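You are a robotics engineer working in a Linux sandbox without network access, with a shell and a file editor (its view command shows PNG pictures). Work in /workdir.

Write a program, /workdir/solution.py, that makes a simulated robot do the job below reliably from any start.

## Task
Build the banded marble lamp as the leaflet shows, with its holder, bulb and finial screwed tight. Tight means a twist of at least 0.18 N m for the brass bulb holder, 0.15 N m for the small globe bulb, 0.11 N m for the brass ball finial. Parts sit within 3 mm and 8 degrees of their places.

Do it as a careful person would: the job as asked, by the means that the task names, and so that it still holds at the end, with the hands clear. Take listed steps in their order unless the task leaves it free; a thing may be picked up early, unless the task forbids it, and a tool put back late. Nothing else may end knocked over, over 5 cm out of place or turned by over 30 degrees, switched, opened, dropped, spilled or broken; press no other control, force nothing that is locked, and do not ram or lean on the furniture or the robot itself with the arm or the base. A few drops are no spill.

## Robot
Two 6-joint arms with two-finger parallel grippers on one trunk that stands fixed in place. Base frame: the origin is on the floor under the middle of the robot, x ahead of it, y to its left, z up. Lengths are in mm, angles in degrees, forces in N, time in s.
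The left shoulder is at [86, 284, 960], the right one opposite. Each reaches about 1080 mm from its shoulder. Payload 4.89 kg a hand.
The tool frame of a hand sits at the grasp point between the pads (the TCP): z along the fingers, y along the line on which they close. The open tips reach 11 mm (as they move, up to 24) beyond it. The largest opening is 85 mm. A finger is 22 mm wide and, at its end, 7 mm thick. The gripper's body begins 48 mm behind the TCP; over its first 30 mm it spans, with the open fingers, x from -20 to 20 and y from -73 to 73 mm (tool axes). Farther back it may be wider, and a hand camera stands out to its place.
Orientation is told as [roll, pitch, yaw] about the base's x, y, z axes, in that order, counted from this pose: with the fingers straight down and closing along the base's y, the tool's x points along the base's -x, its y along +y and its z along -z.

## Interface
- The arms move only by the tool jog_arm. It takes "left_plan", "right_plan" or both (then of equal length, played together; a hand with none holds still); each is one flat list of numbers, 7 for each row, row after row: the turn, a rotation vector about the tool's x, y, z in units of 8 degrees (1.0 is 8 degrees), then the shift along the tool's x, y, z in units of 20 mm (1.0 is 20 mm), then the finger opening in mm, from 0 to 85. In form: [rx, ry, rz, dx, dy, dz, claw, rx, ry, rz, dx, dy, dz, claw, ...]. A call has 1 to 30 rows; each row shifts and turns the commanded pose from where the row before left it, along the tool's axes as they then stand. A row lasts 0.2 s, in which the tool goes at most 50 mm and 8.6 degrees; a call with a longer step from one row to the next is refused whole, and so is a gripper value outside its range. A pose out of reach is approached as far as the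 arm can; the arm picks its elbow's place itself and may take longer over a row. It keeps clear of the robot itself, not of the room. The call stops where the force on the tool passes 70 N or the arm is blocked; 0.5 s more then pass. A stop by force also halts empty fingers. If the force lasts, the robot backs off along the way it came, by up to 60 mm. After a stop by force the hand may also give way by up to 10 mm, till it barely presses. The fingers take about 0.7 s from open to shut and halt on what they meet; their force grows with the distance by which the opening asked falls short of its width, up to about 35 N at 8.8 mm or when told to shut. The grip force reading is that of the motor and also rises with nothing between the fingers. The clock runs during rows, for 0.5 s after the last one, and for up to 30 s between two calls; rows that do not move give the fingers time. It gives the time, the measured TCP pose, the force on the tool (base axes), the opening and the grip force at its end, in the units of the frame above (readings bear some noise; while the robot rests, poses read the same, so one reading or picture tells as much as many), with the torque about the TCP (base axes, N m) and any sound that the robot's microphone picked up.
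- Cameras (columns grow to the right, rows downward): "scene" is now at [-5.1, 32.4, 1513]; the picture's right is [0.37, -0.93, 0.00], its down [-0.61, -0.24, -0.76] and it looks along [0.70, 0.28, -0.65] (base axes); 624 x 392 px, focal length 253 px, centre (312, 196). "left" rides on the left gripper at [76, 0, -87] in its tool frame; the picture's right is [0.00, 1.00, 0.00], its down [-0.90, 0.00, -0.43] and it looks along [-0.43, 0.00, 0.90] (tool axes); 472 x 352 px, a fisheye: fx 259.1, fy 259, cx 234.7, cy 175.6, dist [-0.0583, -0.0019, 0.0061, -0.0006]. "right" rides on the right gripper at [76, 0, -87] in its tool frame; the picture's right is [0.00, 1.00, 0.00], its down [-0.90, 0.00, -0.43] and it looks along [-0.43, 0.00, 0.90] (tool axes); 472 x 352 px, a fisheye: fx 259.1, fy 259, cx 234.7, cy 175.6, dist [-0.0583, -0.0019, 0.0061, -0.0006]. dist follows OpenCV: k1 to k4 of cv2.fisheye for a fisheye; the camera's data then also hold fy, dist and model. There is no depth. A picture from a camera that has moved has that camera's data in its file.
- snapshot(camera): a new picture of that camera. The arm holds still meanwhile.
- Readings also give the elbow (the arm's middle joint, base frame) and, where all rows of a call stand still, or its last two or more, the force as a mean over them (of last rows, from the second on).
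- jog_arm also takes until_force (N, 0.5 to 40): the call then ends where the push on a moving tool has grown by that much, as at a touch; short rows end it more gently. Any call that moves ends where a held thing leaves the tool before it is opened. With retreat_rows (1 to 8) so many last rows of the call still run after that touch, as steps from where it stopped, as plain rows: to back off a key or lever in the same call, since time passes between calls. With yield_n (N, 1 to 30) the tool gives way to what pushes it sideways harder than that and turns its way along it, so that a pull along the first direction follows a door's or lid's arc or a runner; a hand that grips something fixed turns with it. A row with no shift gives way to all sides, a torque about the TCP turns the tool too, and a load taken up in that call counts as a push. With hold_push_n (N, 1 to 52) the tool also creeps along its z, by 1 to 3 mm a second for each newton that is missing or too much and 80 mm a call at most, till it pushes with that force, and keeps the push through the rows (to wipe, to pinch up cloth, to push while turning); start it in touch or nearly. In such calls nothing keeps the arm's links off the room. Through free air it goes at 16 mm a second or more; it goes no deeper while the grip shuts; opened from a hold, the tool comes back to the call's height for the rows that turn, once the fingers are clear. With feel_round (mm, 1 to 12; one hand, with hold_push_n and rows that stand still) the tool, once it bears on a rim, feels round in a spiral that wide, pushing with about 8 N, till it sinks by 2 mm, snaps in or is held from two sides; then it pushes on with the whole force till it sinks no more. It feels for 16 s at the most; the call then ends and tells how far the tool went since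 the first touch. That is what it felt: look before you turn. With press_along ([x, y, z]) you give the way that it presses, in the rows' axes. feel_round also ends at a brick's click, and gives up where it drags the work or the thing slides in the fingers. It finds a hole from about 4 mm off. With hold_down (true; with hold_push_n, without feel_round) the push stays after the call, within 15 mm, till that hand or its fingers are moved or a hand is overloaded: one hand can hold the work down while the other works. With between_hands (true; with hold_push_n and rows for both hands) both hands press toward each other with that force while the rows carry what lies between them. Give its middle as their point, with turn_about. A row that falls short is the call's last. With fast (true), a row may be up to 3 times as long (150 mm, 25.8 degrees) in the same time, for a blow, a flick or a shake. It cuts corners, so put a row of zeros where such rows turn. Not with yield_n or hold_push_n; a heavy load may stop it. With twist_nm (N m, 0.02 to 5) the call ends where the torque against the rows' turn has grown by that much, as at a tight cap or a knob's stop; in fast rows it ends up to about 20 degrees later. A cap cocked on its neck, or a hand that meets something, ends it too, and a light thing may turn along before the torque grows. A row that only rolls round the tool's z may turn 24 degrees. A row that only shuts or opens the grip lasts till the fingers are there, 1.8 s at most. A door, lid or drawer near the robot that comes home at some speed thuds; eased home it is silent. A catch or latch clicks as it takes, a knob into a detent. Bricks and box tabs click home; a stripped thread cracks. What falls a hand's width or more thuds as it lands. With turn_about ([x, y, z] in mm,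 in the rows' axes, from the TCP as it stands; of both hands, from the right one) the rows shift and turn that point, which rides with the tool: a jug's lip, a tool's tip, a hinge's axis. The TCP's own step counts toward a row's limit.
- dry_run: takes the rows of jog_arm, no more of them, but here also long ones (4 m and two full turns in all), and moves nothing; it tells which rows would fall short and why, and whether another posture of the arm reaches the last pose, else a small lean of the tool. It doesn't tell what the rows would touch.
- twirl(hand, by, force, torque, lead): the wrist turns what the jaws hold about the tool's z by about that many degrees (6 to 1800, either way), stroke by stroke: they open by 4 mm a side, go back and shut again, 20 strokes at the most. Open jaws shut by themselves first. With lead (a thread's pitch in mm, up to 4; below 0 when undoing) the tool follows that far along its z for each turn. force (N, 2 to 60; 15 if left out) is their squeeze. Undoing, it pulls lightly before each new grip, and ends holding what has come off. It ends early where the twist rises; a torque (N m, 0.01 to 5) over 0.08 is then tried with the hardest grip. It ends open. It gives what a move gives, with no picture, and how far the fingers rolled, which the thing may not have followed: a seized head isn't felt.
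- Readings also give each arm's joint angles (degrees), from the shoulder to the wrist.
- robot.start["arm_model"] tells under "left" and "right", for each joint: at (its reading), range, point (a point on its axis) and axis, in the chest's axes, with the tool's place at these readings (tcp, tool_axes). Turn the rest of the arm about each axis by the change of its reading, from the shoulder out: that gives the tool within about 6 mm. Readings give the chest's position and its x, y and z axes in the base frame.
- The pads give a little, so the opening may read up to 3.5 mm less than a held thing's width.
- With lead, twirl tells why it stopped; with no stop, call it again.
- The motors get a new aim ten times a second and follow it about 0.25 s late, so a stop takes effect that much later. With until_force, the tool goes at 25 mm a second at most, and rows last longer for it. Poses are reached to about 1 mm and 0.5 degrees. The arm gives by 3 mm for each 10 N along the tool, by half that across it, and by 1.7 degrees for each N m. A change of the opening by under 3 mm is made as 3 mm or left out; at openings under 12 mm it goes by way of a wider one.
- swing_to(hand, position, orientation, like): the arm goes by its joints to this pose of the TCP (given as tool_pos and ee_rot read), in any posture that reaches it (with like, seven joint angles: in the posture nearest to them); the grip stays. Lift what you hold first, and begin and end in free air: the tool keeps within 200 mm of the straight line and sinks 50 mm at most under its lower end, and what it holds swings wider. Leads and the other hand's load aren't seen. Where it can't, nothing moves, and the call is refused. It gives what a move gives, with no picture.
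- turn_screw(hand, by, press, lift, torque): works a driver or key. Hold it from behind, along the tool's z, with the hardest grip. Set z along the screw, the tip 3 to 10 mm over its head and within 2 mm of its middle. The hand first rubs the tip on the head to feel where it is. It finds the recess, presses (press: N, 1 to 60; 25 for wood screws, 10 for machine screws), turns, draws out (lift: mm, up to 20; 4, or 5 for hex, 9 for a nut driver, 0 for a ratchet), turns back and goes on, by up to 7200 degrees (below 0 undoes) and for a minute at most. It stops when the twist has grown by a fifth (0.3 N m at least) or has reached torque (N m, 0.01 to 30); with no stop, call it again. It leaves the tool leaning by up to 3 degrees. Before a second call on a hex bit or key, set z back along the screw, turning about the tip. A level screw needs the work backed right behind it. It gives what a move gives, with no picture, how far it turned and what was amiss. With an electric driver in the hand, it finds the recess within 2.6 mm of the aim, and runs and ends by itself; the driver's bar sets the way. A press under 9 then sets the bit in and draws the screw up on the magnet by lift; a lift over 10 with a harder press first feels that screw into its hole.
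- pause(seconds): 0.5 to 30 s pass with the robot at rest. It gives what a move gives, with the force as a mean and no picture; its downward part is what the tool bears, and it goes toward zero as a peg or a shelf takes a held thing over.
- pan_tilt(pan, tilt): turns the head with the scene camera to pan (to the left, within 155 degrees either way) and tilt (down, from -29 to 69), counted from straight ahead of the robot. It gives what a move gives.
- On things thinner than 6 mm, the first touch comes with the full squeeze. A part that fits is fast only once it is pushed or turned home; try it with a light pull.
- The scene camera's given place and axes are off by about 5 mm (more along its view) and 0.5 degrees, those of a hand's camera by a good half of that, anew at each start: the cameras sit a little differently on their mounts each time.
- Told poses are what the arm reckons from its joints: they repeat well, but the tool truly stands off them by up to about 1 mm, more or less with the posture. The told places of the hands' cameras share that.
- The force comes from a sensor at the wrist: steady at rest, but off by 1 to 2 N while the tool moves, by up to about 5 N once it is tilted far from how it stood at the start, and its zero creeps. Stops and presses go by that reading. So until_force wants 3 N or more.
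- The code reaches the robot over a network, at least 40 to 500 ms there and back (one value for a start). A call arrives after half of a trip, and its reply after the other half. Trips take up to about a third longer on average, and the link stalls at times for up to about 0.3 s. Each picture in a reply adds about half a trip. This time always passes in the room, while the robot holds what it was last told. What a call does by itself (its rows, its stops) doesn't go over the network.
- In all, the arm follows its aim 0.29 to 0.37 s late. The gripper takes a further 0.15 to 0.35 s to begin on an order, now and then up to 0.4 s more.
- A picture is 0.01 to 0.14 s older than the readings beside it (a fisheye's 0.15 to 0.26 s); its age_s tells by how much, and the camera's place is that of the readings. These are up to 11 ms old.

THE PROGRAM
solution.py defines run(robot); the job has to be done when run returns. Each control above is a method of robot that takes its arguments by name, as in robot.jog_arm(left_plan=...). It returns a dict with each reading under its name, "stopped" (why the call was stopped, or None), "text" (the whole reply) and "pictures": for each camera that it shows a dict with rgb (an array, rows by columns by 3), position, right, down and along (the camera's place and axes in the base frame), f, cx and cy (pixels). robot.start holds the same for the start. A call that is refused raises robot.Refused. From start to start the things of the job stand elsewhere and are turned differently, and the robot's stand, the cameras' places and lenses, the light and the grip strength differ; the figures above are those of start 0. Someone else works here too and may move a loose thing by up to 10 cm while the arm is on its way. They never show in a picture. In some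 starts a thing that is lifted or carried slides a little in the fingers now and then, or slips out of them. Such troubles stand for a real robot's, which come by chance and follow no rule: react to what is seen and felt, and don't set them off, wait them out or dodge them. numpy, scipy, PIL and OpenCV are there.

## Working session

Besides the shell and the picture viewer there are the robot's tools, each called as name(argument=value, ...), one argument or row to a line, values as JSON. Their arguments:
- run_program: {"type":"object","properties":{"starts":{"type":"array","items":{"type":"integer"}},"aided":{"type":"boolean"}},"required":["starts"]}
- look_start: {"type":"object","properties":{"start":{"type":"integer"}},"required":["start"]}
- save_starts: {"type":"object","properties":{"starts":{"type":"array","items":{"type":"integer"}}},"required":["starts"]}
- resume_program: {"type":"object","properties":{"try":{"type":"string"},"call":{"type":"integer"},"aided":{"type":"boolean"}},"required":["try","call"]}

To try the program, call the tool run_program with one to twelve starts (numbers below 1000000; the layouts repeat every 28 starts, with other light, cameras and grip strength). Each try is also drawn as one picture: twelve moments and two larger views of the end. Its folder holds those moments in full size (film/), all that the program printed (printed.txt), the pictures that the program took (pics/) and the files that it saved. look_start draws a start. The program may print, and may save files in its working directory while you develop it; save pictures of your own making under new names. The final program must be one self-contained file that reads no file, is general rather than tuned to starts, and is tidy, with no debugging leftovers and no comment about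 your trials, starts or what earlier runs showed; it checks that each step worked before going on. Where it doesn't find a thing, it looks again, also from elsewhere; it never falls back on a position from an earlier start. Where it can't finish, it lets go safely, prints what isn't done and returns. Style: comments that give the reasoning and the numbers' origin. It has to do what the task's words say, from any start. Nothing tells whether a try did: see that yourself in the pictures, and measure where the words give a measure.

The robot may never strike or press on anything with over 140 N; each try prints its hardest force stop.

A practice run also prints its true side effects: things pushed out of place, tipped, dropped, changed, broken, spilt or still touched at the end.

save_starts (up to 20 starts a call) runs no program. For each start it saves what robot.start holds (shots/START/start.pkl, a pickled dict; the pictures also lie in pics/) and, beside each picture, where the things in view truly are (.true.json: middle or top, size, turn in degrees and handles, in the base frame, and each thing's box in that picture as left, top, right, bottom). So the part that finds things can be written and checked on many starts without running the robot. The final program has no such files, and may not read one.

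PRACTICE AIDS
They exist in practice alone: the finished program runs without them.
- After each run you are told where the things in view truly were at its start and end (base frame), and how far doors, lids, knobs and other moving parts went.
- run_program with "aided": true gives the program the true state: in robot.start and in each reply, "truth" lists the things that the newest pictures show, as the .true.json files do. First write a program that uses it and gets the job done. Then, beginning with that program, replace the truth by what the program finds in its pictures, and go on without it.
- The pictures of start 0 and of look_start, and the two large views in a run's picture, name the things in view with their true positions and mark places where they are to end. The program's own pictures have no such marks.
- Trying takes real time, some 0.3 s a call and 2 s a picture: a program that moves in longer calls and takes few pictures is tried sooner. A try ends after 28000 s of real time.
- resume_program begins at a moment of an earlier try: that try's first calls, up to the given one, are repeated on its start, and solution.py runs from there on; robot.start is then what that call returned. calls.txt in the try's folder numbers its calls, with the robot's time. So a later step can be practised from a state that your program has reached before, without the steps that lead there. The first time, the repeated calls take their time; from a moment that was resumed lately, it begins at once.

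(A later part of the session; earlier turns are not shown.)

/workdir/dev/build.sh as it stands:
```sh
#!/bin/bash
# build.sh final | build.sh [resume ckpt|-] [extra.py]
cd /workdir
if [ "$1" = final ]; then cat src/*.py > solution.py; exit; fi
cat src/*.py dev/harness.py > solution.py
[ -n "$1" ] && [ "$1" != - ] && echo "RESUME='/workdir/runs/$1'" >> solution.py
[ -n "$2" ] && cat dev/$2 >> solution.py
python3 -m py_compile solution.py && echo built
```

```bash
cd /workdir; cat src/40_find.py; cat src/60_arm.py
```

```text
# ======================================================================================
# Finding things: all views are laid over each other on level planes above the bench.
# An edge adds up only on the plane at its true height.
# ======================================================================================

CELL, LEVEL = 2.5, 4.0  # grid pitch across and between the planes
GRID_LOW, GRID_SIZE = np.array([500.0, -520.0]), (288, 592)  # what the two arms can reach of the bench


def cell_of(points):
    return np.round((np.asarray(points)[..., :2] - GRID_LOW) / CELL).astype(int)


def cell_on_grid(point):
    return tuple(np.clip(cell_of(point), 0, np.subtract(GRID_SIZE, 1)))


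def footprint(thing):
    return cv2.convexHull(cell_of(place(thing.T, thing.shape.corners))[:, ::-1].astype(np.int32))


def disc(radius):
    return cv2.getStructuringElement(cv2.MORPH_ELLIPSE, (2 * int(radius / CELL) + 1,) * 2)


class Ground:
    def __init__(self, views):
        self.views, self.levels = views, {}
        seen, green = np.zeros((2,) + GRID_SIZE, np.float32)
        for view, (pixels, weight) in zip(views, self.laid(6.0)):
            seen += weight
            green += weight * view.sample(view.green, pixels)
        # A cell is bare if a third of its views show green: the others may be looking past a thing.
        self.bare = (green > 0.17 * seen + 0.05).astype(np.uint8)
        self.bench = np.zeros(GRID_SIZE, np.uint8)
        count, labels, stats, _ = cv2.connectedComponentsWithStats(cv2.erode(self.bare, disc(5)))
        if count > 1:
            largest = (labels == 1 + stats[1:, cv2.CC_STAT_AREA].argmax()).astype(np.uint8)
            cv2.fillConvexPoly(self.bench, cv2.convexHull(cv2.findNonZero(largest)), 1)

    def laid(self, height):
        """For each view: the pixel of every cell on this plane, and how much that view counts there."""
        axes = [low + CELL * (4 * np.arange(n // 4) + 1.5) for low, n in zip(GRID_LOW, GRID_SIZE)]
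        points = np.stack(np.meshgrid(*axes, [TABLE + height], indexing='ij'), -1)[:, :, 0]
        for view in self.views:
            nearness = np.minimum(400 / np.linalg.norm(points - view.T[:3, 3], axis=-1), 1) ** 3
            pixels, nearness = (cv2.resize(a.astype(np.float32), GRID_SIZE[::-1]) for a in (view.project(points), nearness))
            yield pixels, nearness * cv2.remap(view.open, pixels, None, cv2.INTER_NEAREST)

    def edges(self, level):
        """Mean edge on a plane: its size is the strength, its phase twice the normal's angle."""
        if level not in self.levels:
            total, seen = np.zeros(GRID_SIZE + (2,), np.float32), np.full(GRID_SIZE, 0.3, np.float32)
            channels = np.ones((1, 3), np.float32)
            for view, (pixels, weight) in zip(self.views, self.laid(level * LEVEL)):
                image = view.sample(view.image, pixels)
                gx, gy = (cv2.Sobel(image, -1, *order, scale=1 / 8) for order in ((0, 1), (1, 0)))
                xx, yy, xy = (cv2.transform(a * b, channels) for a, b in ((gx, gx), (gy, gy), (gx, gy)))
                share = weight / (xx + yy + EDGE_SLOPE ** 2)
                total[..., 0] += share * (xx - yy)
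                total[..., 1] += share * 2 * xy
                seen += weight
            self.levels[level] = (total / seen[..., None]).view(np.complex64).ravel()
        return self.levels[level]

    def covered(self, but=()):
        """Cells of the bench that are not bare, leaving out the footprints of some things."""
        cells = cv2.dilate(1 - self.bare, disc(8)) & self.bench
        for thing in but:
            cv2.fillConvexPoly(cells, footprint(thing), 0)
        return cells

    def patches(self, things):
        """The middles of places that the things do not explain: something lies there, or no view reaches them."""
        cells = cv2.morphologyEx(self.covered(things), cv2.MORPH_OPEN, disc(13))
        return [np.r_[GRID_LOW + CELL * middle[::-1], TABLE] for middle in cv2.connectedComponentsWithStats(cells)[3][1:]]

    def match(self, shape, T, cells):
        """How well the shape's outline from above lies on edges, with its middle over each cell."""
        points, tangents = shape.contours(place(inverse(T), 5000 * UP))
        points, tangents = place(T, points), tangents @ T[:3, :3].T
        # Steep lines belong to no plane, and the planes are only kept for low things and rims.
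        keep = (abs(tangents[:, 2]) < 0.7) & ((points[:, 2] < TABLE + 62) | (abs(tangents[:, 2]) < 0.05))
        keep = np.flatnonzero(keep)[::max(1, keep.sum() // 40)]
        offsets = np.round(points[keep, :2] / CELL).astype(int) @ [GRID_SIZE[1], 1]
        phases = -np.exp(-2j * np.arctan2(tangents[keep, 1], tangents[keep, 0])).astype(np.complex64)
        # Each direction counts alike, so that a long board is also placed by its short ends.
        weights = 1 / (np.maximum(np.outer(phases, phases.conj()).real, 0) ** 2).sum(1)
        phases *= weights / weights.sum()
        levels = np.round((points[keep, 2] - TABLE) / LEVEL).astype(int)
        total = np.zeros(len(cells), np.complex64)
        for offset, phase, level in zip(offsets, phases, levels):
            total += self.edges(level).take(cells + offset, mode='clip') * phase
        score, inside = total.real.copy(), place(T, shape.core)
        inside = inside[inside[:, 2] < TABLE + 50][:8 if shape.radius < 60 else None]
        if len(inside) and not shape.airy:
            offsets = np.round(inside[:, :2] / CELL).astype(int) @ [GRID_SIZE[1], 1]
            score -= 0.7 * self.bare.take(cells + offsets[:, None], mode='clip').mean(0)
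        return score

    def guesses(self, kind, rests, mask, count, apart=40, beside=()):
        """The best poses for a kind of thing: its middle on the mask, so many degrees apart, and not inside those beside it."""
        shape, cells, found = SHAPES[kind], np.flatnonzero(mask), []
        for rest in rests if len(cells) else ():
            # Yaw steps move the outline's far ends by about two cells.
            reach = np.linalg.norm(place(rest.T, shape.corners)[:, :2], axis=1).max()
            for yaw in np.arange(0, rest.period, np.degrees(2.2 * CELL / reach)):
                T = turned(rest.T, turn(UP, yaw), np.zeros(3))
                score = self.match(shape, T, cells)
                for _ in range(min(count, 4)):
                    best = score.argmax()
                    at = np.divmod(cells[best], GRID_SIZE[1])
                    found.append((score[best], shifted(T, np.r_[GRID_LOW + CELL * np.array(at), 0]), rest))
                    score[(abs(cells // GRID_SIZE[1] - at[0]) < 7) & (abs(cells % GRID_SIZE[1] - at[1]) < 7)] = -1
        kept = []
        for score, T, rest in sorted(found, key=lambda f: -f[0])[:1500]:
            guess = Thing(kind, T, rest.level)
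            if (all(np.linalg.norm(guess.middle - other.middle) > 12 or askew(T, other.T) > apart for other in kept)
                    and all(overlap(guess, thing) < 7 for thing in beside)):
                guess.score = score
                kept.append(guess)
                if len(kept) == count:
                    break
        return kept


class Rest:
    """A way of lying: which way in the thing is up, on what height, and after what yaw it repeats."""

    def __init__(self, kind, up, period, height=0.0, level=True):
        shape, R = SHAPES[kind], align(up, UP)
        lowest = (shape.corners @ R.T)[:, 2].min()
        self.T = pose(np.r_[-(R @ shape.middle)[:2], TABLE + height - lowest], R)
        self.period, self.level = period, level  # level: it lies flat on a known height


def tipped(degrees, toward=X):
    return turn(cross(UP, toward), degrees) @ UP


ROUND_PARTS = ('holder', 'bulb', 'finial', 'shade')
# How far a part's axis is from plumb when it lies on its side; tapers make this differ from 90 degrees.
ON_ITS_SIDE = {'short block': 104, 'thin block': 90, 'tall block': 82, 'saddle': 90, 'holder': 90, 'bulb': 78, 'harp': 85,
               'shade': 90, 'finial': 83}

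# How things are expected to lie. The saddle and the bulb may lean on something flat.
USUAL_RESTS = {
    'leaflet': [Rest('leaflet', UP, 360)],
    'peg board': [Rest('peg board', UP, 180)],
    'stand': [Rest('stand', UP, 360)],
    'foot': [Rest('foot', UP, 90)],
    'shade': [Rest('shade', UP, 1)],
    'short block': [Rest('short block', UP, 90)],
    'tall block': [Rest('tall block', UP, 90)],
    'thin block': [Rest('thin block', UP, 90)],
    'band': [Rest('band', UP, 90, height) for height in (PEG_SEAT, 0)],
    'saddle': [Rest('saddle', UP, 180), Rest('saddle', UP, 180, 11, level=False)]
    + [Rest('saddle', tipped(a, toward), 360, level=False) for toward in (X, Y) for a in (12, 23, 34)],
    'holder': [Rest('holder', X, 180, RIB)],
    'bulb': [Rest('bulb', tipped(a), 360, level=a == 78) for a in (78, 95, 114)],
    'finial': [Rest('finial', tipped(83), 360)],
}


@functools.cache
def any_rests(kind, height):
    """Every way up that a fall may leave, in steps that a fit bridges; what looks alike is left out."""
    most = {'foot': 30, 'band': 90, 'thin block': 90, 'holder': 90}.get(kind, 180)
    towards = {'saddle': (0, 30, 60, 90, 120, 150), 'harp': (90,)}.get(kind, (0,) if kind in ROUND_PARTS else (0, 45))
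    ups = [UP, -UP] if most == 180 else [UP]
    ups += [tipped(a, heading(toward)) for a in range(15, min(most + 1, 180), 15) for toward in towards]
    return [Rest(kind, up, 360, height, level=False) for up in ups]


def best_views(thing, views, count=5):
    """The views that show most of the thing, and show it largest."""
    core, worth = place(thing.T, thing.shape.core), {}
    for view in views:
        share = (view.within(view.project(core)) & ~view.behind_hand(core, 2)).mean()
        if share > 0.25:
            worth[view] = share / np.linalg.norm(view.T[:3, 3] - thing.middle)
    return sorted(worth, key=worth.get, reverse=True)[:count]


def looks(thing, views, others=()):
    """Over the thing's visible area: the share of bench green, and how yellow it is."""
    green, yellow = [], []
    for view in views:
        points = place(thing.T, thing.shape.core)
        points = points[view.within(view.project(points))]
        points = points[~view.behind_hand(points, 2) & ~view.behind(points, [t for t in others if t is not thing])]
        if len(points):
            pixels = view.project(points)
            red, _, blue = view.sample(view.rgb, pixels).astype(float).T
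            green += list(view.sample(view.green, pixels))
            yellow += list((red - blue) / (red + blue + 20))
    return (np.mean(green), np.mean(yellow)) if green else (0.0, 0.0)


MARBLE = ('short block', 'tall block', 'thin block', 'bulb')
LEAST_YELLOW = {'band': 0.12, 'holder': 0.15, 'finial': 0.15, 'saddle': 0.05}  # flat brass may glare white
LARGE = ('leaflet', 'peg board', 'stand', 'foot', 'shade')
KIT = LARGE + ('harp', 'short block', 'tall block', 'thin block', 'thin block', 'band', 'band', 'band',
               'saddle', 'holder', 'bulb', 'finial')
FLAT_TOPS = {'foot': SLAB, 'stand': STAND_SEAT, 'peg board': BOARD}
TRUSTED = 0.42  # right poses score 0.5 to 0.85; wrong ones that nothing else rules out stay under 0.4


def merit(thing, views, others):
    """Edge support, less what speaks against it: a corner inside the bench, bench showing through, or the wrong colour."""
    share = support([thing], views, others)
    if share is None:
        return None
    share -= 0.08 * max(-thing.clearance - 2, 0)
    if thing.shape.airy:
        return share
    green, yellow = looks(thing, views, others)
    off_colour = yellow - 0.08 if thing.kind in MARBLE else LEAST_YELLOW.get(thing.kind, -1) - yellow
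    return share - 1.5 * max(green - 0.04, 0) - 3 * max(off_colour, 0)


def settle(thing, views, others):
    """Fit a loose thing to the views and score it."""
    views = best_views(thing, views)
    if thing.kind == 'shade':
        turn_spokes(thing, views[:2], others)
    fit([thing], views, others, RESTING if thing.level else FREE)
    thing.score = merit(thing, views, others)
    return thing.score


def turn_spokes(shade, views, others):
    trials = [Thing('shade', shade.T @ pose(R=turn(UP, yaw))) for yaw in range(0, 120, 5)]
    others = [thing for thing in others if thing is not shade]
    shade.T = max(trials, key=lambda trial: support([trial], views, others) or 0).T


def turn_stem(thing, views, others):
    """A ball's outline is the same whichever way its stem points, so all ways are tried."""
    def evidence(trial, count=None):
        # A sum, not a mean, which would favour hiding the stem behind the ball. Chance edges give under 0.25.
        return (edge_marks([trial], views[:count], others) - 0.25).sum()

    centre, others = place(thing.T, BALLS[thing.kind] * UP), [other for other in others if other is not thing]
    ways = [tipped(tilt, toward) for tilt in range(0, 181, 12) for toward in circle(1 + int(30 * np.sin(np.radians(tilt))))]
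    trials = [Thing(thing.kind, turned(thing.T, align(thing.T[:3, 2], way), centre)) for way in ways]
    trials = sorted((trial for trial in trials if trial.clearance > -3), key=lambda trial: -evidence(trial, 3))[:5]
    for trial in trials:
        fit([trial], views, others, FREE)
    thing.T = max(trials + [thing], key=evidence).T


def overlap(a, b):
    """How deep two things reach into each other."""
    if np.linalg.norm(a.middle - b.middle) > a.shape.radius + b.shape.radius:
        return -np.inf
    return max(-q.shape.distance(place(inverse(q.T) @ p.T, np.vstack([p.shape.skin, p.shape.core]))).min()
               for p, q in ((a, b), (b, a)))


def of_kind(things, kind):
    return [thing for thing in things if thing.kind == kind]


def missing(things):
    kinds = list(KIT)
    for thing in things:
        if thing.kind in kinds:
            kinds.remove(thing.kind)
    return kinds


def accept(guesses, views, things, bar=TRUSTED):
    """Add to things the guesses that the views bear out, the surest first."""
    guesses = [guess for guess in guesses if settle(guess, views, things) is not None]
    for guess in sorted(guesses, key=lambda g: -g.score - 0.05 * g.level):
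        if guess.kind in missing(things) and all(overlap(guess, thing) < 3.5 for thing in things):
            if guess.kind in BALLS and not guess.level and guess.score > 0.3:
                turn_stem(guess, best_views(guess, views), things)
            # Scored again, since what was accepted meanwhile may hide a part of it.
            if (settle(guess, views, things) or 0) > bar:
                things.append(guess)


def usual_guesses(ground, things, kinds):
    guesses = []
    for kind in dict.fromkeys(kinds):
        # Bands and the saddle may lie on something flat, and the saddle may cover a thin block.
        shared = {'band': ('peg board',), 'saddle': ('peg board', 'stand', 'thin block'), 'thin block': ('saddle',)}
        mask = ground.covered([thing for thing in things if thing.kind not in shared.get(kind, ())])
        if kind in ('leaflet', 'shade'):  # their middles may show bench, or lie beyond it
            mask = cv2.dilate(mask, disc(70))
            mask[::2] = mask[:, ::2] = 0
        guesses += ground.guesses(kind, USUAL_RESTS.get(kind, ()), mask, 3 if kind in LARGE else 2 + 2 * kinds.count(kind))
    return guesses


def fallen_guesses(ground, things, kind, near, within):
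    """Poses any way up round a place: on the bench or leaning on something, and on top of what is flat."""
    shape = SHAPES[kind]
    mask = cv2.circle(np.zeros(GRID_SIZE, np.uint8), cell_of(near)[::-1].tolist(), int((within + shape.radius) / CELL), 1, -1)
    if not shape.airy:
        mask &= ground.covered()
    if shape.radius > 60:
        mask[::2] = mask[:, ::2] = 0
    guesses = ground.guesses(kind, any_rests(kind, 0), mask, 24, 20, things)
    for under in things if kind not in LARGE else ():
        if under.kind in FLAT_TOPS:
            on_it = mask & cv2.fillConvexPoly(np.zeros_like(mask), footprint(under), 1)
            guesses += ground.guesses(kind, any_rests(kind, FLAT_TOPS[under.kind]), on_it, 8, 20, things)
    if kind == 'shade':  # on its side it has no level edge, but it is so large that a fit finds it from 20 mm off
        rest = Rest(kind, X, 360).T
        lying = [Thing(kind, pose(near * [1, 1, 0], turn(UP, yaw)) @ rest, level=False) for yaw in range(0, 360, 15)]
        lying.sort(key=lambda guess: -(fit([guess], best_views(guess, ground.views, 4), things, RESTING, (20, 14, 8, 5)) or 0))
        guesses = lying[:4] + guesses[:8]
    return guesses


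def take_stock(ground, things, fallen=()):
    """Look for whatever of the kit is not among things, lying as usual. What has fallen is not expected to."""
    def wanted():
        return [kind for kind in missing(things) if kind not in fallen]

    for kind in LARGE:
        if kind in wanted():
            accept(usual_guesses(ground, things, [kind]), ground.views, things)
    for stand in of_kind(things, 'stand') if 'harp' in missing(things) else ():
        harp = Thing('harp', stand.T @ pose((SOCKET_X, 0, STAND_SEAT)), level=False)
        harp.inspected = True  # the stand settles how it lies
        if (settle(harp, ground.views, things) or 0) > TRUSTED:
            things.append(harp)
    # Each round leaves less bench unexplained, and so fewer false leads for the next.
    for _ in range(3):
        accept(usual_guesses(ground, things, [kind for kind in wanted() if kind not in LARGE]), ground.views, things)


# ======================================================================================
# Moving the arms
# ======================================================================================

class Trouble(Exception):
    """Something did not go as planned; the robot takes stock and tries the step anew."""

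    def __init__(self, message, *doubted):
        super().__init__(message)
        for thing in doubted:  # it will be searched for afresh
            thing.doubted = True


class Link:
    """The robot's controls and its latest readings."""

    def __init__(self, robot):
        self.robot, self.reading = robot, robot.start

    def call(self, control, **arguments):
        try:
            self.reading = getattr(self.robot, control)(**arguments)
        except self.robot.Refused as refusal:
            raise Trouble(f'{control} was refused: {refusal}') from None
        for remark in self.reading:
            if 'leant on' in remark:
                raise Trouble(remark)
        return self.reading['stopped']


ROW_SHIFT, ROW_TURN = 48.0, 8.3  # just under a row's limits
TOUCH = 5.0  # N: clear of the force sensor's 1 to 2 N of error while moving


class Arm:
    def __init__(self, link, side):
        self.link, self.side, self.mount = link, side, Mount()
        self.opening = min(85.0, self.width)  # as asked
        self.held, self.in_hand = None, None  # the carried thing, and its pose in the tool frame
        self.source = None  # how that thing lay before

    @property
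    def tool(self):
        reading = self.link.reading
        return pose(reading[self.side + '_tool_pos'], hand_down(*reading[self.side + '_ee_rot'][::-1]))

    @property
    def width(self):
        return self.link.reading[self.side + '_grip_width']

    @property
    def empty(self):
        """Whether the fingers have shut on nothing. On the thinnest part, the shade's curved wall, they read 4 mm."""
        return self.width < 1.2 or 'left the tool' in (self.link.reading.get('stopped') or '')

    @property
    def spine(self):
        return spine_of(self.side, np.delete(self.link.reading[self.side + '_joint angles'], 2))

    def play(self, rows, **options):
        """Run rows of [turn in degrees, shift in mm]; returns why they were stopped, if they were."""
        for first in range(0, len(rows), 30):
            plan = [float(v) for row in rows[first:first + 30] for v in (*row[:3] / 8, *row[3:] / 20, self.opening)]
            stopped = self.link.call('jog_arm', **{self.side + '_plan': plan}, **options)
            if self.held is not None:
                self.held.T = self.tool @ self.in_hand
                if self.empty:
                    raise Trouble(f'the {self.held.kind} has slipped out')
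            if stopped:
                return stopped
        return None

    def rows(self, poses, step, degrees):
        """Rows through the poses, from where the tool is measured to be."""
        rows, at = [], self.tool
        for goal in poses:
            for T in between(at, goal, step, degrees):
                change, at = inverse(at) @ T, T
                rows.append(np.r_[turn_vector(change[:3, :3]), change[:3, 3]])
        return rows

    def follow(self, poses, step=ROW_SHIFT, rest=1):
        """Move through free air; rest is the number of still rows at the end, for the arm to settle."""
        stopped = self.play(self.rows(poses, step, ROW_TURN) + [np.zeros(6)] * rest)
        if stopped:
            raise Trouble(f'the {self.side} arm was stopped: {stopped}')

    def feel(self, T, force=TOUCH, step=5.0):
        """Move straight and slowly till something is touched; returns how far short of T it ended."""
        way = unit(T[:3, 3] - self.tool[:3, 3])
        stopped = self.play(self.rows([T], step, 2.0), until_force=force)
        if stopped and 'as much as was asked' not in stopped:
            raise Trouble(f'the {self.side} arm was stopped: {stopped}')
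        return (T[:3, 3] - self.tool[:3, 3]) @ way

    def feel_round(self, push=8.0):
        """Search in a spiral with the held part, pressing straight down, till it sinks."""
        self.play([np.zeros(6)] * 3, hold_push_n=push, feel_round=3, press_along=list(-self.tool[2, :3]))

    def fingers(self, opening):
        self.opening = opening
        self.play([np.zeros(6)] * 3)

    def twirl(self, by, torque, pitch):
        """Returns how far the fingers rolled, and why they stopped early."""
        stopped = self.link.call('twirl', hand=self.side, by=int(by), force=15, torque=torque, lead=float(np.sign(by) * pitch))
        self.opening = min(85.0, self.width)
        return abs(self.link.reading.get('fingers rolled', 0)), stopped

    def look(self):
        picture = self.link.robot.snapshot(camera=self.side)['pictures'][self.side]
        return View(picture, self.side, self.tool, self.width, self.mount)
```

```bash
cd /workdir; cat src/70_plan.py
```

```text
# ======================================================================================
# Choosing grips, and regrips where one grip cannot both pick a part up and fit it
# ======================================================================================

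FIXED = ('leaflet', 'peg board', 'stand')  # these are to stay where they are
LEAN = 90 / 7  # grips are tried in steps of this about the line on which the fingers close
HOVER = 55.0  # height of the last look over a grip: the fingertips then clear all small parts


class Thread:
    """needed is the task's twist. More is asked, but well under what makes the fingers slip or the foot spin."""

    def __init__(self, pitch, needed, asked):
        self.pitch, self.needed, self.asked = pitch, needed, asked


class Step:
    """One picture of the leaflet. Heights are those of the part's underside over the foot's.

    seat: where it ends; meets: where it first touches its partner; rests: where it lies on its
    thread, unscrewed; clears: from where on it can move sideways. leans: the usable grips, best
    first. aside: how far it is held back so that the camera sees the partner past it. taps: where
    rubbing would drag the partner along, the hole is searched for by taps this far round the aim.
    """

    def __init__(self, kind, seat, meets, leans, yaws, aside=0.0, clears=None, rests=None, thread=None, taps=None):
        self.kind, self.seat, self.meets, self.leans, self.yaws, self.aside = kind, seat, meets, leans, yaws, aside
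        self.rests, self.thread, self.taps = seat if rests is None else rests, thread, taps
        # The heights from which the robot looks: when it arrives, and last before the part meets its partner.
        self.halts = [height + 18 for height in (clears, meets) if height]
        self.turns = thread and 360 * (self.rests - seat) / thread.pitch
        self.on_rod = seat < SHOULDER and meets == ROD_TOP
        # A part is home once it is nearer its rest than the last ledge that could hold it up. Far down
        # the square rod nothing can, and a part that seems higher has only slid in the fingers.
        self.home = self.rests + (min(20.0, (SHOULDER - seat) / 3) if self.on_rod else min(5.0, (meets - self.rests) / 2))

    def goals(self, base):
        return [base @ pose(self.seat * UP, turn(UP, yaw)) for yaw in self.yaws]

    def stand_off(self, seated, height):
        """The tool's pose for a look before fitting, from its pose with the part seated."""
        # Leaning by over 45 degrees, the hand has its camera behind the part, which then hides more of what lies ahead.
        aside = self.aside * (1.8 if angle(seated[:3, 2], -UP) > 45 else 1)
        return shifted(seated, (height - self.seat) * UP - aside * unit(seated[:3, 0] * [1, 1, 0]))


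SQUARE, ROUND = range(0, 360, 90), range(0, 360, 30)
# On the rod the hand leans by 39 degrees or more: the rod then passes the palm, and the camera
# looks straight down on the part. For the lowest block it leans more, to keep the camera off the rod.
STEPS = [
    Step('short block', 26, ROD_TOP, (3, 4), SQUARE, 50),
    Step('band', 58, ROD_TOP, (3, 4), SQUARE, 42),
    Step('thin block', 64, ROD_TOP, (3, 4), SQUARE, 42),
    Step('band', 76, ROD_TOP, (3, 4), SQUARE, 42),
    Step('thin block', 82, ROD_TOP, (3, 4), SQUARE, 42),
    Step('band', 94, ROD_TOP, (3, 4, 2), SQUARE, 42),
    Step('tall block', 100, ROD_TOP, (3, 4, 2), SQUARE, 55),
    Step('saddle', 144, ROD_TOP, (0, 1, 2, -1), SQUARE, 50, taps=1.0),
    Step('holder', 150, ROD_TOP, (0,), ROUND, 25, rests=157.5, thread=Thread(1.5, 0.18, 0.27)),
    # The bulb's twist passes through the holder, so that it draws that up once more.
    Step('bulb', 168, 190, (0,), ROUND, 25, rests=178.5, thread=Thread(3.0, 0.15, 0.33)),
    Step('harp', 150, 168, (0, 1, -1), (0, 180), clears=249),
    # The shade gets 12 mm more over the harp's stud, in case it sags: a sideways push of 3 N up there tips the lamp.
    Step('shade', 166, 181, (0, 1, -1, 2), range(30, 390, 60), clears=292, taps=2.0),
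    Step('finial', 268.5, 280, (0,), ROUND, 25, rests=275, thread=Thread(1.0, 0.11, 0.19), taps=2.0),
]

HARP = STEPS[-3]

# The bulb and the harp do not stand by themselves; the stand holds them upright, at these places on it.
# In its spare cup the bulb waits while the hand changes to a grip from above.
STOWING = {
    'bulb': (Step('bulb', STAND_SEAT, 30, (-3, 4, 3, -4, 5, -2, 2), ROUND), CUP_X),
    'harp': (Step('harp', STAND_SEAT, 30, (3, 4, -3, -4), (0, 180)), SOCKET_X),
}

# Where each part is pinched: the height on its axis, and its width there.
PINCH = {'foot': (125, 12), 'short block': (26, 48), 'band': (3, 43), 'thin block': (6, 40), 'tall block': (33, 52),
         'saddle': (3, 32), 'holder': (30, 30), 'bulb': (GLOBE, 45), 'finial': (KNOB, 27), 'harp': (110, 21), 'shade': (99, 4)}
SLEEVES = np.array([(x, 0, SLEEVE_TOP - 6) for x in (-SLEEVE_X, SLEEVE_X)])


def pinches(kind, up):
    """Where a part is held for fitting: points, closing directions and widths. All is in the part's frame."""
    centre, width = PINCH[kind][0] * UP, PINCH[kind][1]
    if kind == 'shade':  # by its wall, clear of the spokes
        return [(centre + SHADE_RADIUS * heading(a), heading(a), width) for a in range(0, 360, 20) if a % 120]
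    if kind == 'harp' and abs(up[2]) > 0.8:  # off square, so that the camera sees both legs
        return [(centre, heading(a), width) for a in (65, 115)]
    if kind == 'harp':  # lying, by its stud
        return [((HARP_TOP - 2) * UP, unit(cross(up, UP)), 6)]
    if kind in ('holder', 'bulb', 'finial'):
        if abs(up[2]) > 0.8:
            return [(centre, heading(a), width) for a in range(0, 180, 30)]
        return [(20 * UP if kind == 'holder' else centre, unit(cross(up, UP)), width)]
    if kind == 'saddle':  # by its plate, or by a sleeve in such a way that its weight cannot swing it
        return [(centre, Y, width)] + [(sleeve, X, 12) for sleeve in SLEEVES if up[2] > 0.6]
    return [(centre, direction, width) for direction in (X, Y)]


def spare_pinches(kind, up):
    """More places, good only for fetching a part from where it is hard to get at."""
    shape, lying = SHAPES[kind], abs(up[2]) < 0.6
    if kind == 'saddle' and lying:  # by the faces of its plate
        return [(np.array([0, 10 * np.sign(up[1]), SADDLE_PLATE / 2]), UP, SADDLE_PLATE)]
    if kind == 'saddle' and up[2] > 0:
        return [(sleeve, Y, 12) for sleeve in SLEEVES]
    if kind == 'shade':  # less deep, so that the hand can lean farther
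        return [(centre + 9 * UP, direction, width) for centre, direction, width in pinches(kind, up)]
    if lying and kind not in ('foot', 'harp'):  # from end to end
        along = unit(UP - up[2] * up)
        low, high = np.sort(shape.corners @ along)[[0, -1]]
        return [(shape.middle + ((low + high) / 2 - shape.middle @ along) * along, along, high - low)]
    return []


def opening_for(width):
    """7 mm to spare on each side; under 12 mm the fingers would go by way of a wider opening."""
    return min(85.0, max(width + 14, 24))


class Grip:
    def __init__(self, G, lean, width, shut=None):
        self.G, self.width = G, width  # G: the tool's pose in the part's frame
        self.lean = lean  # in steps from the part's axis; None for a grip that serves no fitting
        self.shut = shut or self  # the grip that results, where shutting the fingers tips the part
        self.opening = opening_for(width) + 12 * bool(shut)


def on_peg(thing):
    return thing.kind == 'band' and abs(thing.T[2, 3] - TABLE - PEG_SEAT) < 3


def grips(thing):
    up = tuple(thing.T[2, :3].round(3))
    found = grips_for(thing.kind, up, on_peg(thing))
    if on_peg(thing):  # the deep grips that a peg allows cannot lay a band on the bench for the other hand
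        return found + [Grip(grip.G, None, grip.width) for grip in grips_for(thing.kind, up, False)]
    if thing.kind == 'shade' and up[2] > 0.9:
        return found + [tipping(grip, tilt) for grip in found if grip.lean == 0 for tilt in (20, 30, 40)]
    return found


def tipping(grip, tilt):
    """Leaning across the shade's near wall, the hand reaches 80 mm farther; the light shade follows the pads."""
    pinch = place(grip.G, (fingertip(grip.width) - 10) * UP)
    return Grip(turned(grip.G, turn(unit(cross(UP, pinch)), tilt), pinch), None, grip.width, grip)


@functools.lru_cache(64)
def grips_for(kind, up, raised):
    """Grips from above the bench, each as deep as the part's underside allows."""
    shape, up, found = SHAPES[kind], unit(up), []
    # A plate that leans on something is gripped above its own underside, whatever is beneath it.
    normal = np.sign(up[2]) * UP if abs(up[2]) > 0.75 else up
    across = np.arange(0, 45, 0.5)
    for spare, (centre, line_of_closing, width) in ([(False, pinch) for pinch in pinches(kind, up)]
                                                    + [(True, pinch) for pinch in spare_pinches(kind, up)]):
        # The pads stay above the bench, and above whatever of the part would be in their way when it stands.
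        floors = [(normal, (shape.corners @ normal).min() + 1.5), (UP, 1.5)]
        if raised:  # there is room below
            floors = [(UP, -3.0)] * 2
        elif kind == 'harp' and width < 10:
            floors[1] = UP, HARP_HUB[1] + 1.5
        elif kind == 'saddle' and width == 12:
            floors[1] = UP, SADDLE_PLATE + 2
        tip = fingertip(width)
        pad = np.array([(x, 0, tip - z) for x in (-PAD_HALF, 0, PAD_HALF) for z in (0, 8, 18, PAD_LENGTH)])
        for axis, lean in itertools.product((line_of_closing, -line_of_closing), range(-13, 15)):
            down = unit(axis * (axis @ up) - up) if abs(axis[2]) > 0.5 else -UP
            R = turn(axis, lean * LEAN) @ np.column_stack([cross(axis, down), axis, down])
            if abs(axis @ up) > 0.6 or R[:, 2] @ up > -0.42:
                continue
            G = pose(centre - (tip - 10) * R[:, 2], R)
            for direction, floor in floors[:2 if R[2, 2] < -0.42 else 1]:
                G = shifted(G, max(0, floor - (place(G, pad) @ direction).min()) * direction)
            widest = width
            if kind in ('short block', 'tall block') and not spare:  # tapered: the widest place under the pad counts
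                inside = shape.distance((place(G, pad)[:, None] + across[:, None] * axis).reshape(-1, 3)) < 0
                widest = 2 * across[inside.reshape(len(pad), -1).any(0)].max(initial=0)
            found.append(Grip(G, None if spare else lean, widest))
    return found


def hover_over(T):
    """Above a gripping pose, along the pads."""
    return shifted(T, HOVER * unit(UP - T[2, 1] * T[:3, 1]))


def but(things, *left_out):
    return [thing for thing in things if thing not in left_out]


def can_grip(side, thing, grip, others, margin=2.5):
    """Whether the open hand gets to a part and away again, there where the part lies."""
    T = thing.T @ grip.G
    if joints(side, hover_over(T)) is None or not free(side, T, grip.opening, others + [thing], 0.5):
        return False
    if grip.shut is not grip and load_gap(Thing(thing.kind, T @ inverse(grip.shut.G)), others) < margin:
        return False
    # What a part rests on is as well known as the part itself, and needs no margin.
    near = [other for other in others
            if overlap(thing, other) < (-12 if (thing.kind, other.kind) == ('band', 'peg board') else -2)]
    return all(free(side, pose_, grip.opening, near, margin) for pose_ in [T] + between(T, hover_over(T), 28))


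def in_line(thing, other, within):
    return np.linalg.norm((thing.T - other.T)[:2, 3]) < within


def lifts_off(thing, others):
    """Whether nothing lies on the part. What it is threaded onto does not count."""
    others = [other for other in others
              if other.kind not in FIXED and not (in_line(thing, other, 5) and other.T[2, 3] < thing.T[2, 3])]
    return all(overlap(Thing(thing.kind, shifted(thing.T, lift * UP)), other) < 2.5 for other in others for lift in (6, 12, 20))


class Planner:
    """Plans for one part among the other things. A plan is a list of (side, grip, where it is put)."""

    def __init__(self, others, bench, step=None, base=None, away=(), shunned=(), later=None, reserve=0):
        self.others, self.bench, self.step, self.base = others, bench, step, base
        self.later = others if later is None else later  # the other things by the time that the part is fitted
        self.shunned = shunned  # poses of the tool at which something went wrong
        self.reserve = reserve  # degrees that every joint keeps in hand, beyond the usual slack
        # Points, and how far from them things had better be put down.
        self.away = list(away) + [(T[:3, 3], 60) for T in shunned]
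        self.fittings, self.last_spots = {}, None

    def qualms(self, T):
        """A cost for trying again what has gone wrong at this pose or just over it."""
        return 4 * sum(np.allclose(T[:3, 3], S[:3, 3], atol=HOVER + 10) and askew(T, S) < 10 for S in self.shunned)

    def picks(self, thing, leans=None):
        """Reachable grips with their cost, cheapest first; clearance is checked when they are drawn."""
        options = []
        for grip in grips(thing):
            for side in SIDES if leans is None or grip.lean in leans else ():
                T = thing.T @ grip.G
                q = joints(side, T)
                if q is not None and joints(side, hover_over(T), -self.reserve / 3) is not None:
                    # With the camera under the hand, or the hand very flat, there is little to see by.
                    awkward = int(T[2, 0] < -0.1) + int(T[2, 2] > -0.6)
                    makeshift = 1.5 * (grip.lean is None) + askew(grip.G, grip.shut.G) / 10
                    shallow = 2 * (thing.kind == 'saddle' and grip.width > 12)  # the pads get only 4 mm of its plate
                    options.append((strain(q) + awkward + makeshift + shallow + self.qualms(T), side, grip))
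        return sorted(options, key=lambda option: option[0])

    def fitting(self, side, grip):
        """The best of the part's equivalent goals for this grip, with its cost."""
        key = side, grip.G.round(1).tobytes()
        if key not in self.fittings:
            step, options = self.step, []
            for goal in step.goals(self.base):
                T = goal @ grip.G
                poses = [T, backed(T), shifted(T, (step.halts[0] - step.seat) * UP), step.stand_off(T, step.halts[0])]
                angles = [joints(side, pose_, -self.reserve) for pose_ in poses]
                if all(q is not None for q in angles):
                    # Twirling needs room for the roll to go either way.
                    roll = abs(angles[0][5]) / 60 if step.yaws is ROUND else 0
                    options.append((max(map(strain, angles)) + roll + self.qualms(poses[-1]), goal, poses))
            self.fittings[key] = next(((cost, goal) for cost, goal, poses in sorted(options, key=lambda o: o[0])
                                       if all(free(side, T, grip.opening, self.later, 0.5) for T in poses)), None)
        return self.fittings[key]

    def direct(self, thing):
        best = np.inf, None
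        for cost, side, grip in self.picks(thing, self.step.leans):
            cost += 0.7 * self.step.leans.index(grip.lean)
            if cost < best[0] and can_grip(side, thing, grip, self.later) and self.fitting(side, grip):
                more, goal = self.fitting(side, grip)
                best = min(best, (cost + more, [(side, grip, goal)]), key=lambda option: option[0])
        return best[1]

    def spots(self, thing):
        """Open places on the bench, those within easy reach of both arms first."""
        room = room_map(self.bench, self.others + self.later)
        cells = np.argwhere(room[::4, ::4] > min(thing.shape.radius, SHADE_RADIUS) + 18) * 4
        places = np.column_stack([GRID_LOW + CELL * cells, np.zeros(len(cells))])
        reach = np.sort([np.linalg.norm((places - shoulder(side))[:, :2], axis=1) for side in SIDES], axis=0)
        worth = np.minimum(room[tuple(cells.T)], 120) - np.maximum(reach[0] - 800, 0) - 0.25 * np.maximum(reach[1] - 840, 0)
        for point, distance in self.away:
            worth -= 3 * np.maximum(distance - np.linalg.norm((places - point)[:, :2], axis=1), 0)
        found = []
        while len(found) < 16 and worth.max(initial=-np.inf) > -300:
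            found.append(places[worth.argmax()])
            worth[np.linalg.norm(places - found[-1], axis=1) < 70] = -np.inf
        return found

    def usable_picks(self, thing):
        usable = [(cost, side, grip) for cost, side, grip in self.picks(thing) if can_grip(side, thing, grip, self.others)]
        return [(cost, side, grip) for cost, side, grip in usable if grip.shut is grip] or usable  # tipping comes last

    def placings(self, kind, picks, ups, spots):
        """For each spot, a way to put the part there by one of the picks, with one of the given sides up."""
        for up in ups:
            rest, options = Rest(kind, up, 360).T, []
            for cost, side, grip in picks:
                tool = rest @ grip.shut.G
                if abs(tool[2, 1]) < 0.3 and tool[2, 2] < -0.42 and bench_gap(tool, grip.opening) > 0.5:
                    options.append((cost + 2 * (1 + tool[2, 2]) + (tool[2, 0] < -0.1), side, grip))
            options.sort(key=lambda option: option[0])
            options = [option for side in SIDES for option in [option for option in options if option[1] == side][:4]]
            options.sort(key=lambda option: option[0])
            for spot in spots:
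                for off, (_, side, grip) in itertools.product((0, 45, -45, 90, -90, 135, -135, 180), options):
                    yaw = bearing(spot - shoulder(side)) + off + 20 - bearing(cross(UP, (rest @ grip.shut.G)[:3, 1]))
                    there = Thing(kind, shifted(turned(rest, turn(UP, yaw), np.zeros(3)), spot))
                    T = there.T @ grip.shut.G
                    if (joints(side, backed(T)) is not None and not self.qualms(T)
                            and can_grip(side, there, grip.shut, self.others, 8)):
                        yield side, grip, there
                        break

    def pushes(self, thing):
        """Ways to push a part to where it can be gripped: the side, and the shut hand's first and last pose."""
        edge, ends = room_map(self.bench, []), []
        squeeze = min(load_gap(thing, self.others), 0) - 1.5  # it may touch, or seem to cut into, what it lies against
        for way in map(heading, range(0, 360, 15)):
            for far in range(15, 125, 15):
                there = Thing(thing.kind, shifted(thing.T, far * way))
                gap, from_edge = load_gap(there, self.others), edge[cell_on_grid(there.middle)]
                if gap < squeeze or from_edge < min(thing.shape.radius + 10, edge[cell_on_grid(thing.middle)] + far / 3):
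                    break
                if far > 15 and gap > 10 and any(can_grip(side, there, grip, self.others, 6)
                                                 for _, side, grip in self.picks(there)):
                    ends.append((far, way))
                    break
        lowest = max(thing.clearance, 0) + 2.5
        hands = [turn(heading(toward), lean) @ hand_down(yaw)
                 for lean in (0, 25, 50) for toward in range(0, 360 if lean else 1, 45) for yaw in range(0, 360, 45)]
        # A push beside the middle turns the part, but may be all that there is room for.
        for aside, (far, way) in itertools.product((0, 8, -8), sorted(ends, key=lambda end: end[0])):
            for R, side in itertools.product(hands, SIDES):
                T = pose(thing.middle + aside * cross(UP, way) - fingertip(0) * R[:, 2], R)
                T = shifted(T, (lowest - bench_gap(T, 0)) * UP)
                behind = between(T, shifted(T, -110 * way), 5) if joints(side, T) is not None else ()
                for first in itertools.islice((T for T in behind if hand_gap(T, 0, [thing]) > 5), 1):
                    last = shifted(first, (far + 6) * way)
                    if (not self.qualms(first)
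                            and all(free(side, T, 0, self.others, 2) for T in [first] + between(first, last, 25))
                            and all(free(side, backed(T), 0, self.others, 6) for T in (first, last))):
                        yield side, first, last

    def plan(self, thing, regrips):
        if not regrips:
            return self.direct(thing)
        picks = self.usable_picks(thing)
        if picks and self.last_spots is None:
            # The last regrip is worth trying only where the upright part can then be had for fitting.
            self.last_spots = list(itertools.islice((spot for spot in self.spots(thing) if thing.kind in STOWING
                                                     or self.direct(Thing(thing.kind, pose(spot + TABLE * UP)))), 6))
        if picks and self.last_spots:
            ups, spots = (ways_up(thing), self.spots(thing)[:6]) if regrips > 1 else (ways_up(thing)[:1], self.last_spots)
            for side, grip, there in self.placings(thing.kind, picks, ups, spots):
                rest = self.plan(there, regrips - 1)
                if rest:
                    return [(side, grip, there.T)] + rest
        return None


def ways_up(thing):
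    """The sides of a part that can be up when it is put down: upright first, then on the way to that."""
    upright = [] if thing.kind in STOWING else [UP]
    if thing.kind not in ON_ITS_SIDE:
        return upright
    sides = {'saddle': (0, 180), 'harp': (90, 270)}.get(thing.kind, SQUARE)
    yaws = [bearing(thing.T[2, :3])] if thing.kind in ROUND_PARTS else sides
    return upright + [tipped(ON_ITS_SIDE[thing.kind], heading(yaw)) for yaw in yaws]


def room_map(bench, things):
    """For each cell, the distance to the nearest thing or to the bench's edge."""
    bare = bench.copy()
    for thing in things:
        cv2.fillConvexPoly(bare, footprint(thing), 0)
    return CELL * cv2.distanceTransform(bare, cv2.DIST_L2, 5)
```

```bash
cd /workdir; while pgrep -f sim.py >/dev/null; do sleep 5; done; sleep 1; cat /tmp/sim.txt; python3 dev/unused.py
```

```text
28 of 28 ok, picks 18.3929, cpu 26.8929 max 41
unused def run
2515 lines; >120: 41 >130: 0 >135 0 130
```

```bash
cd /workdir; cp -r src /tmp/src_v9; dev/build.sh final; python3 -m py_compile solution.py && echo ok; wc solution.py; grep -n "open(\|pickle\|truth\|RESUME\|DROP" solution.py; df -h /workdir | tail -1; free -m | head -2
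```

```text
ok
  2514  16858 130458 solution.py
441:    def open(self):
/dev/vda        252G  8.6G   73G  11% /
               total        used        free      shared  buff/cache   available
Mem:            3984         345        3405          13         483        3638
```

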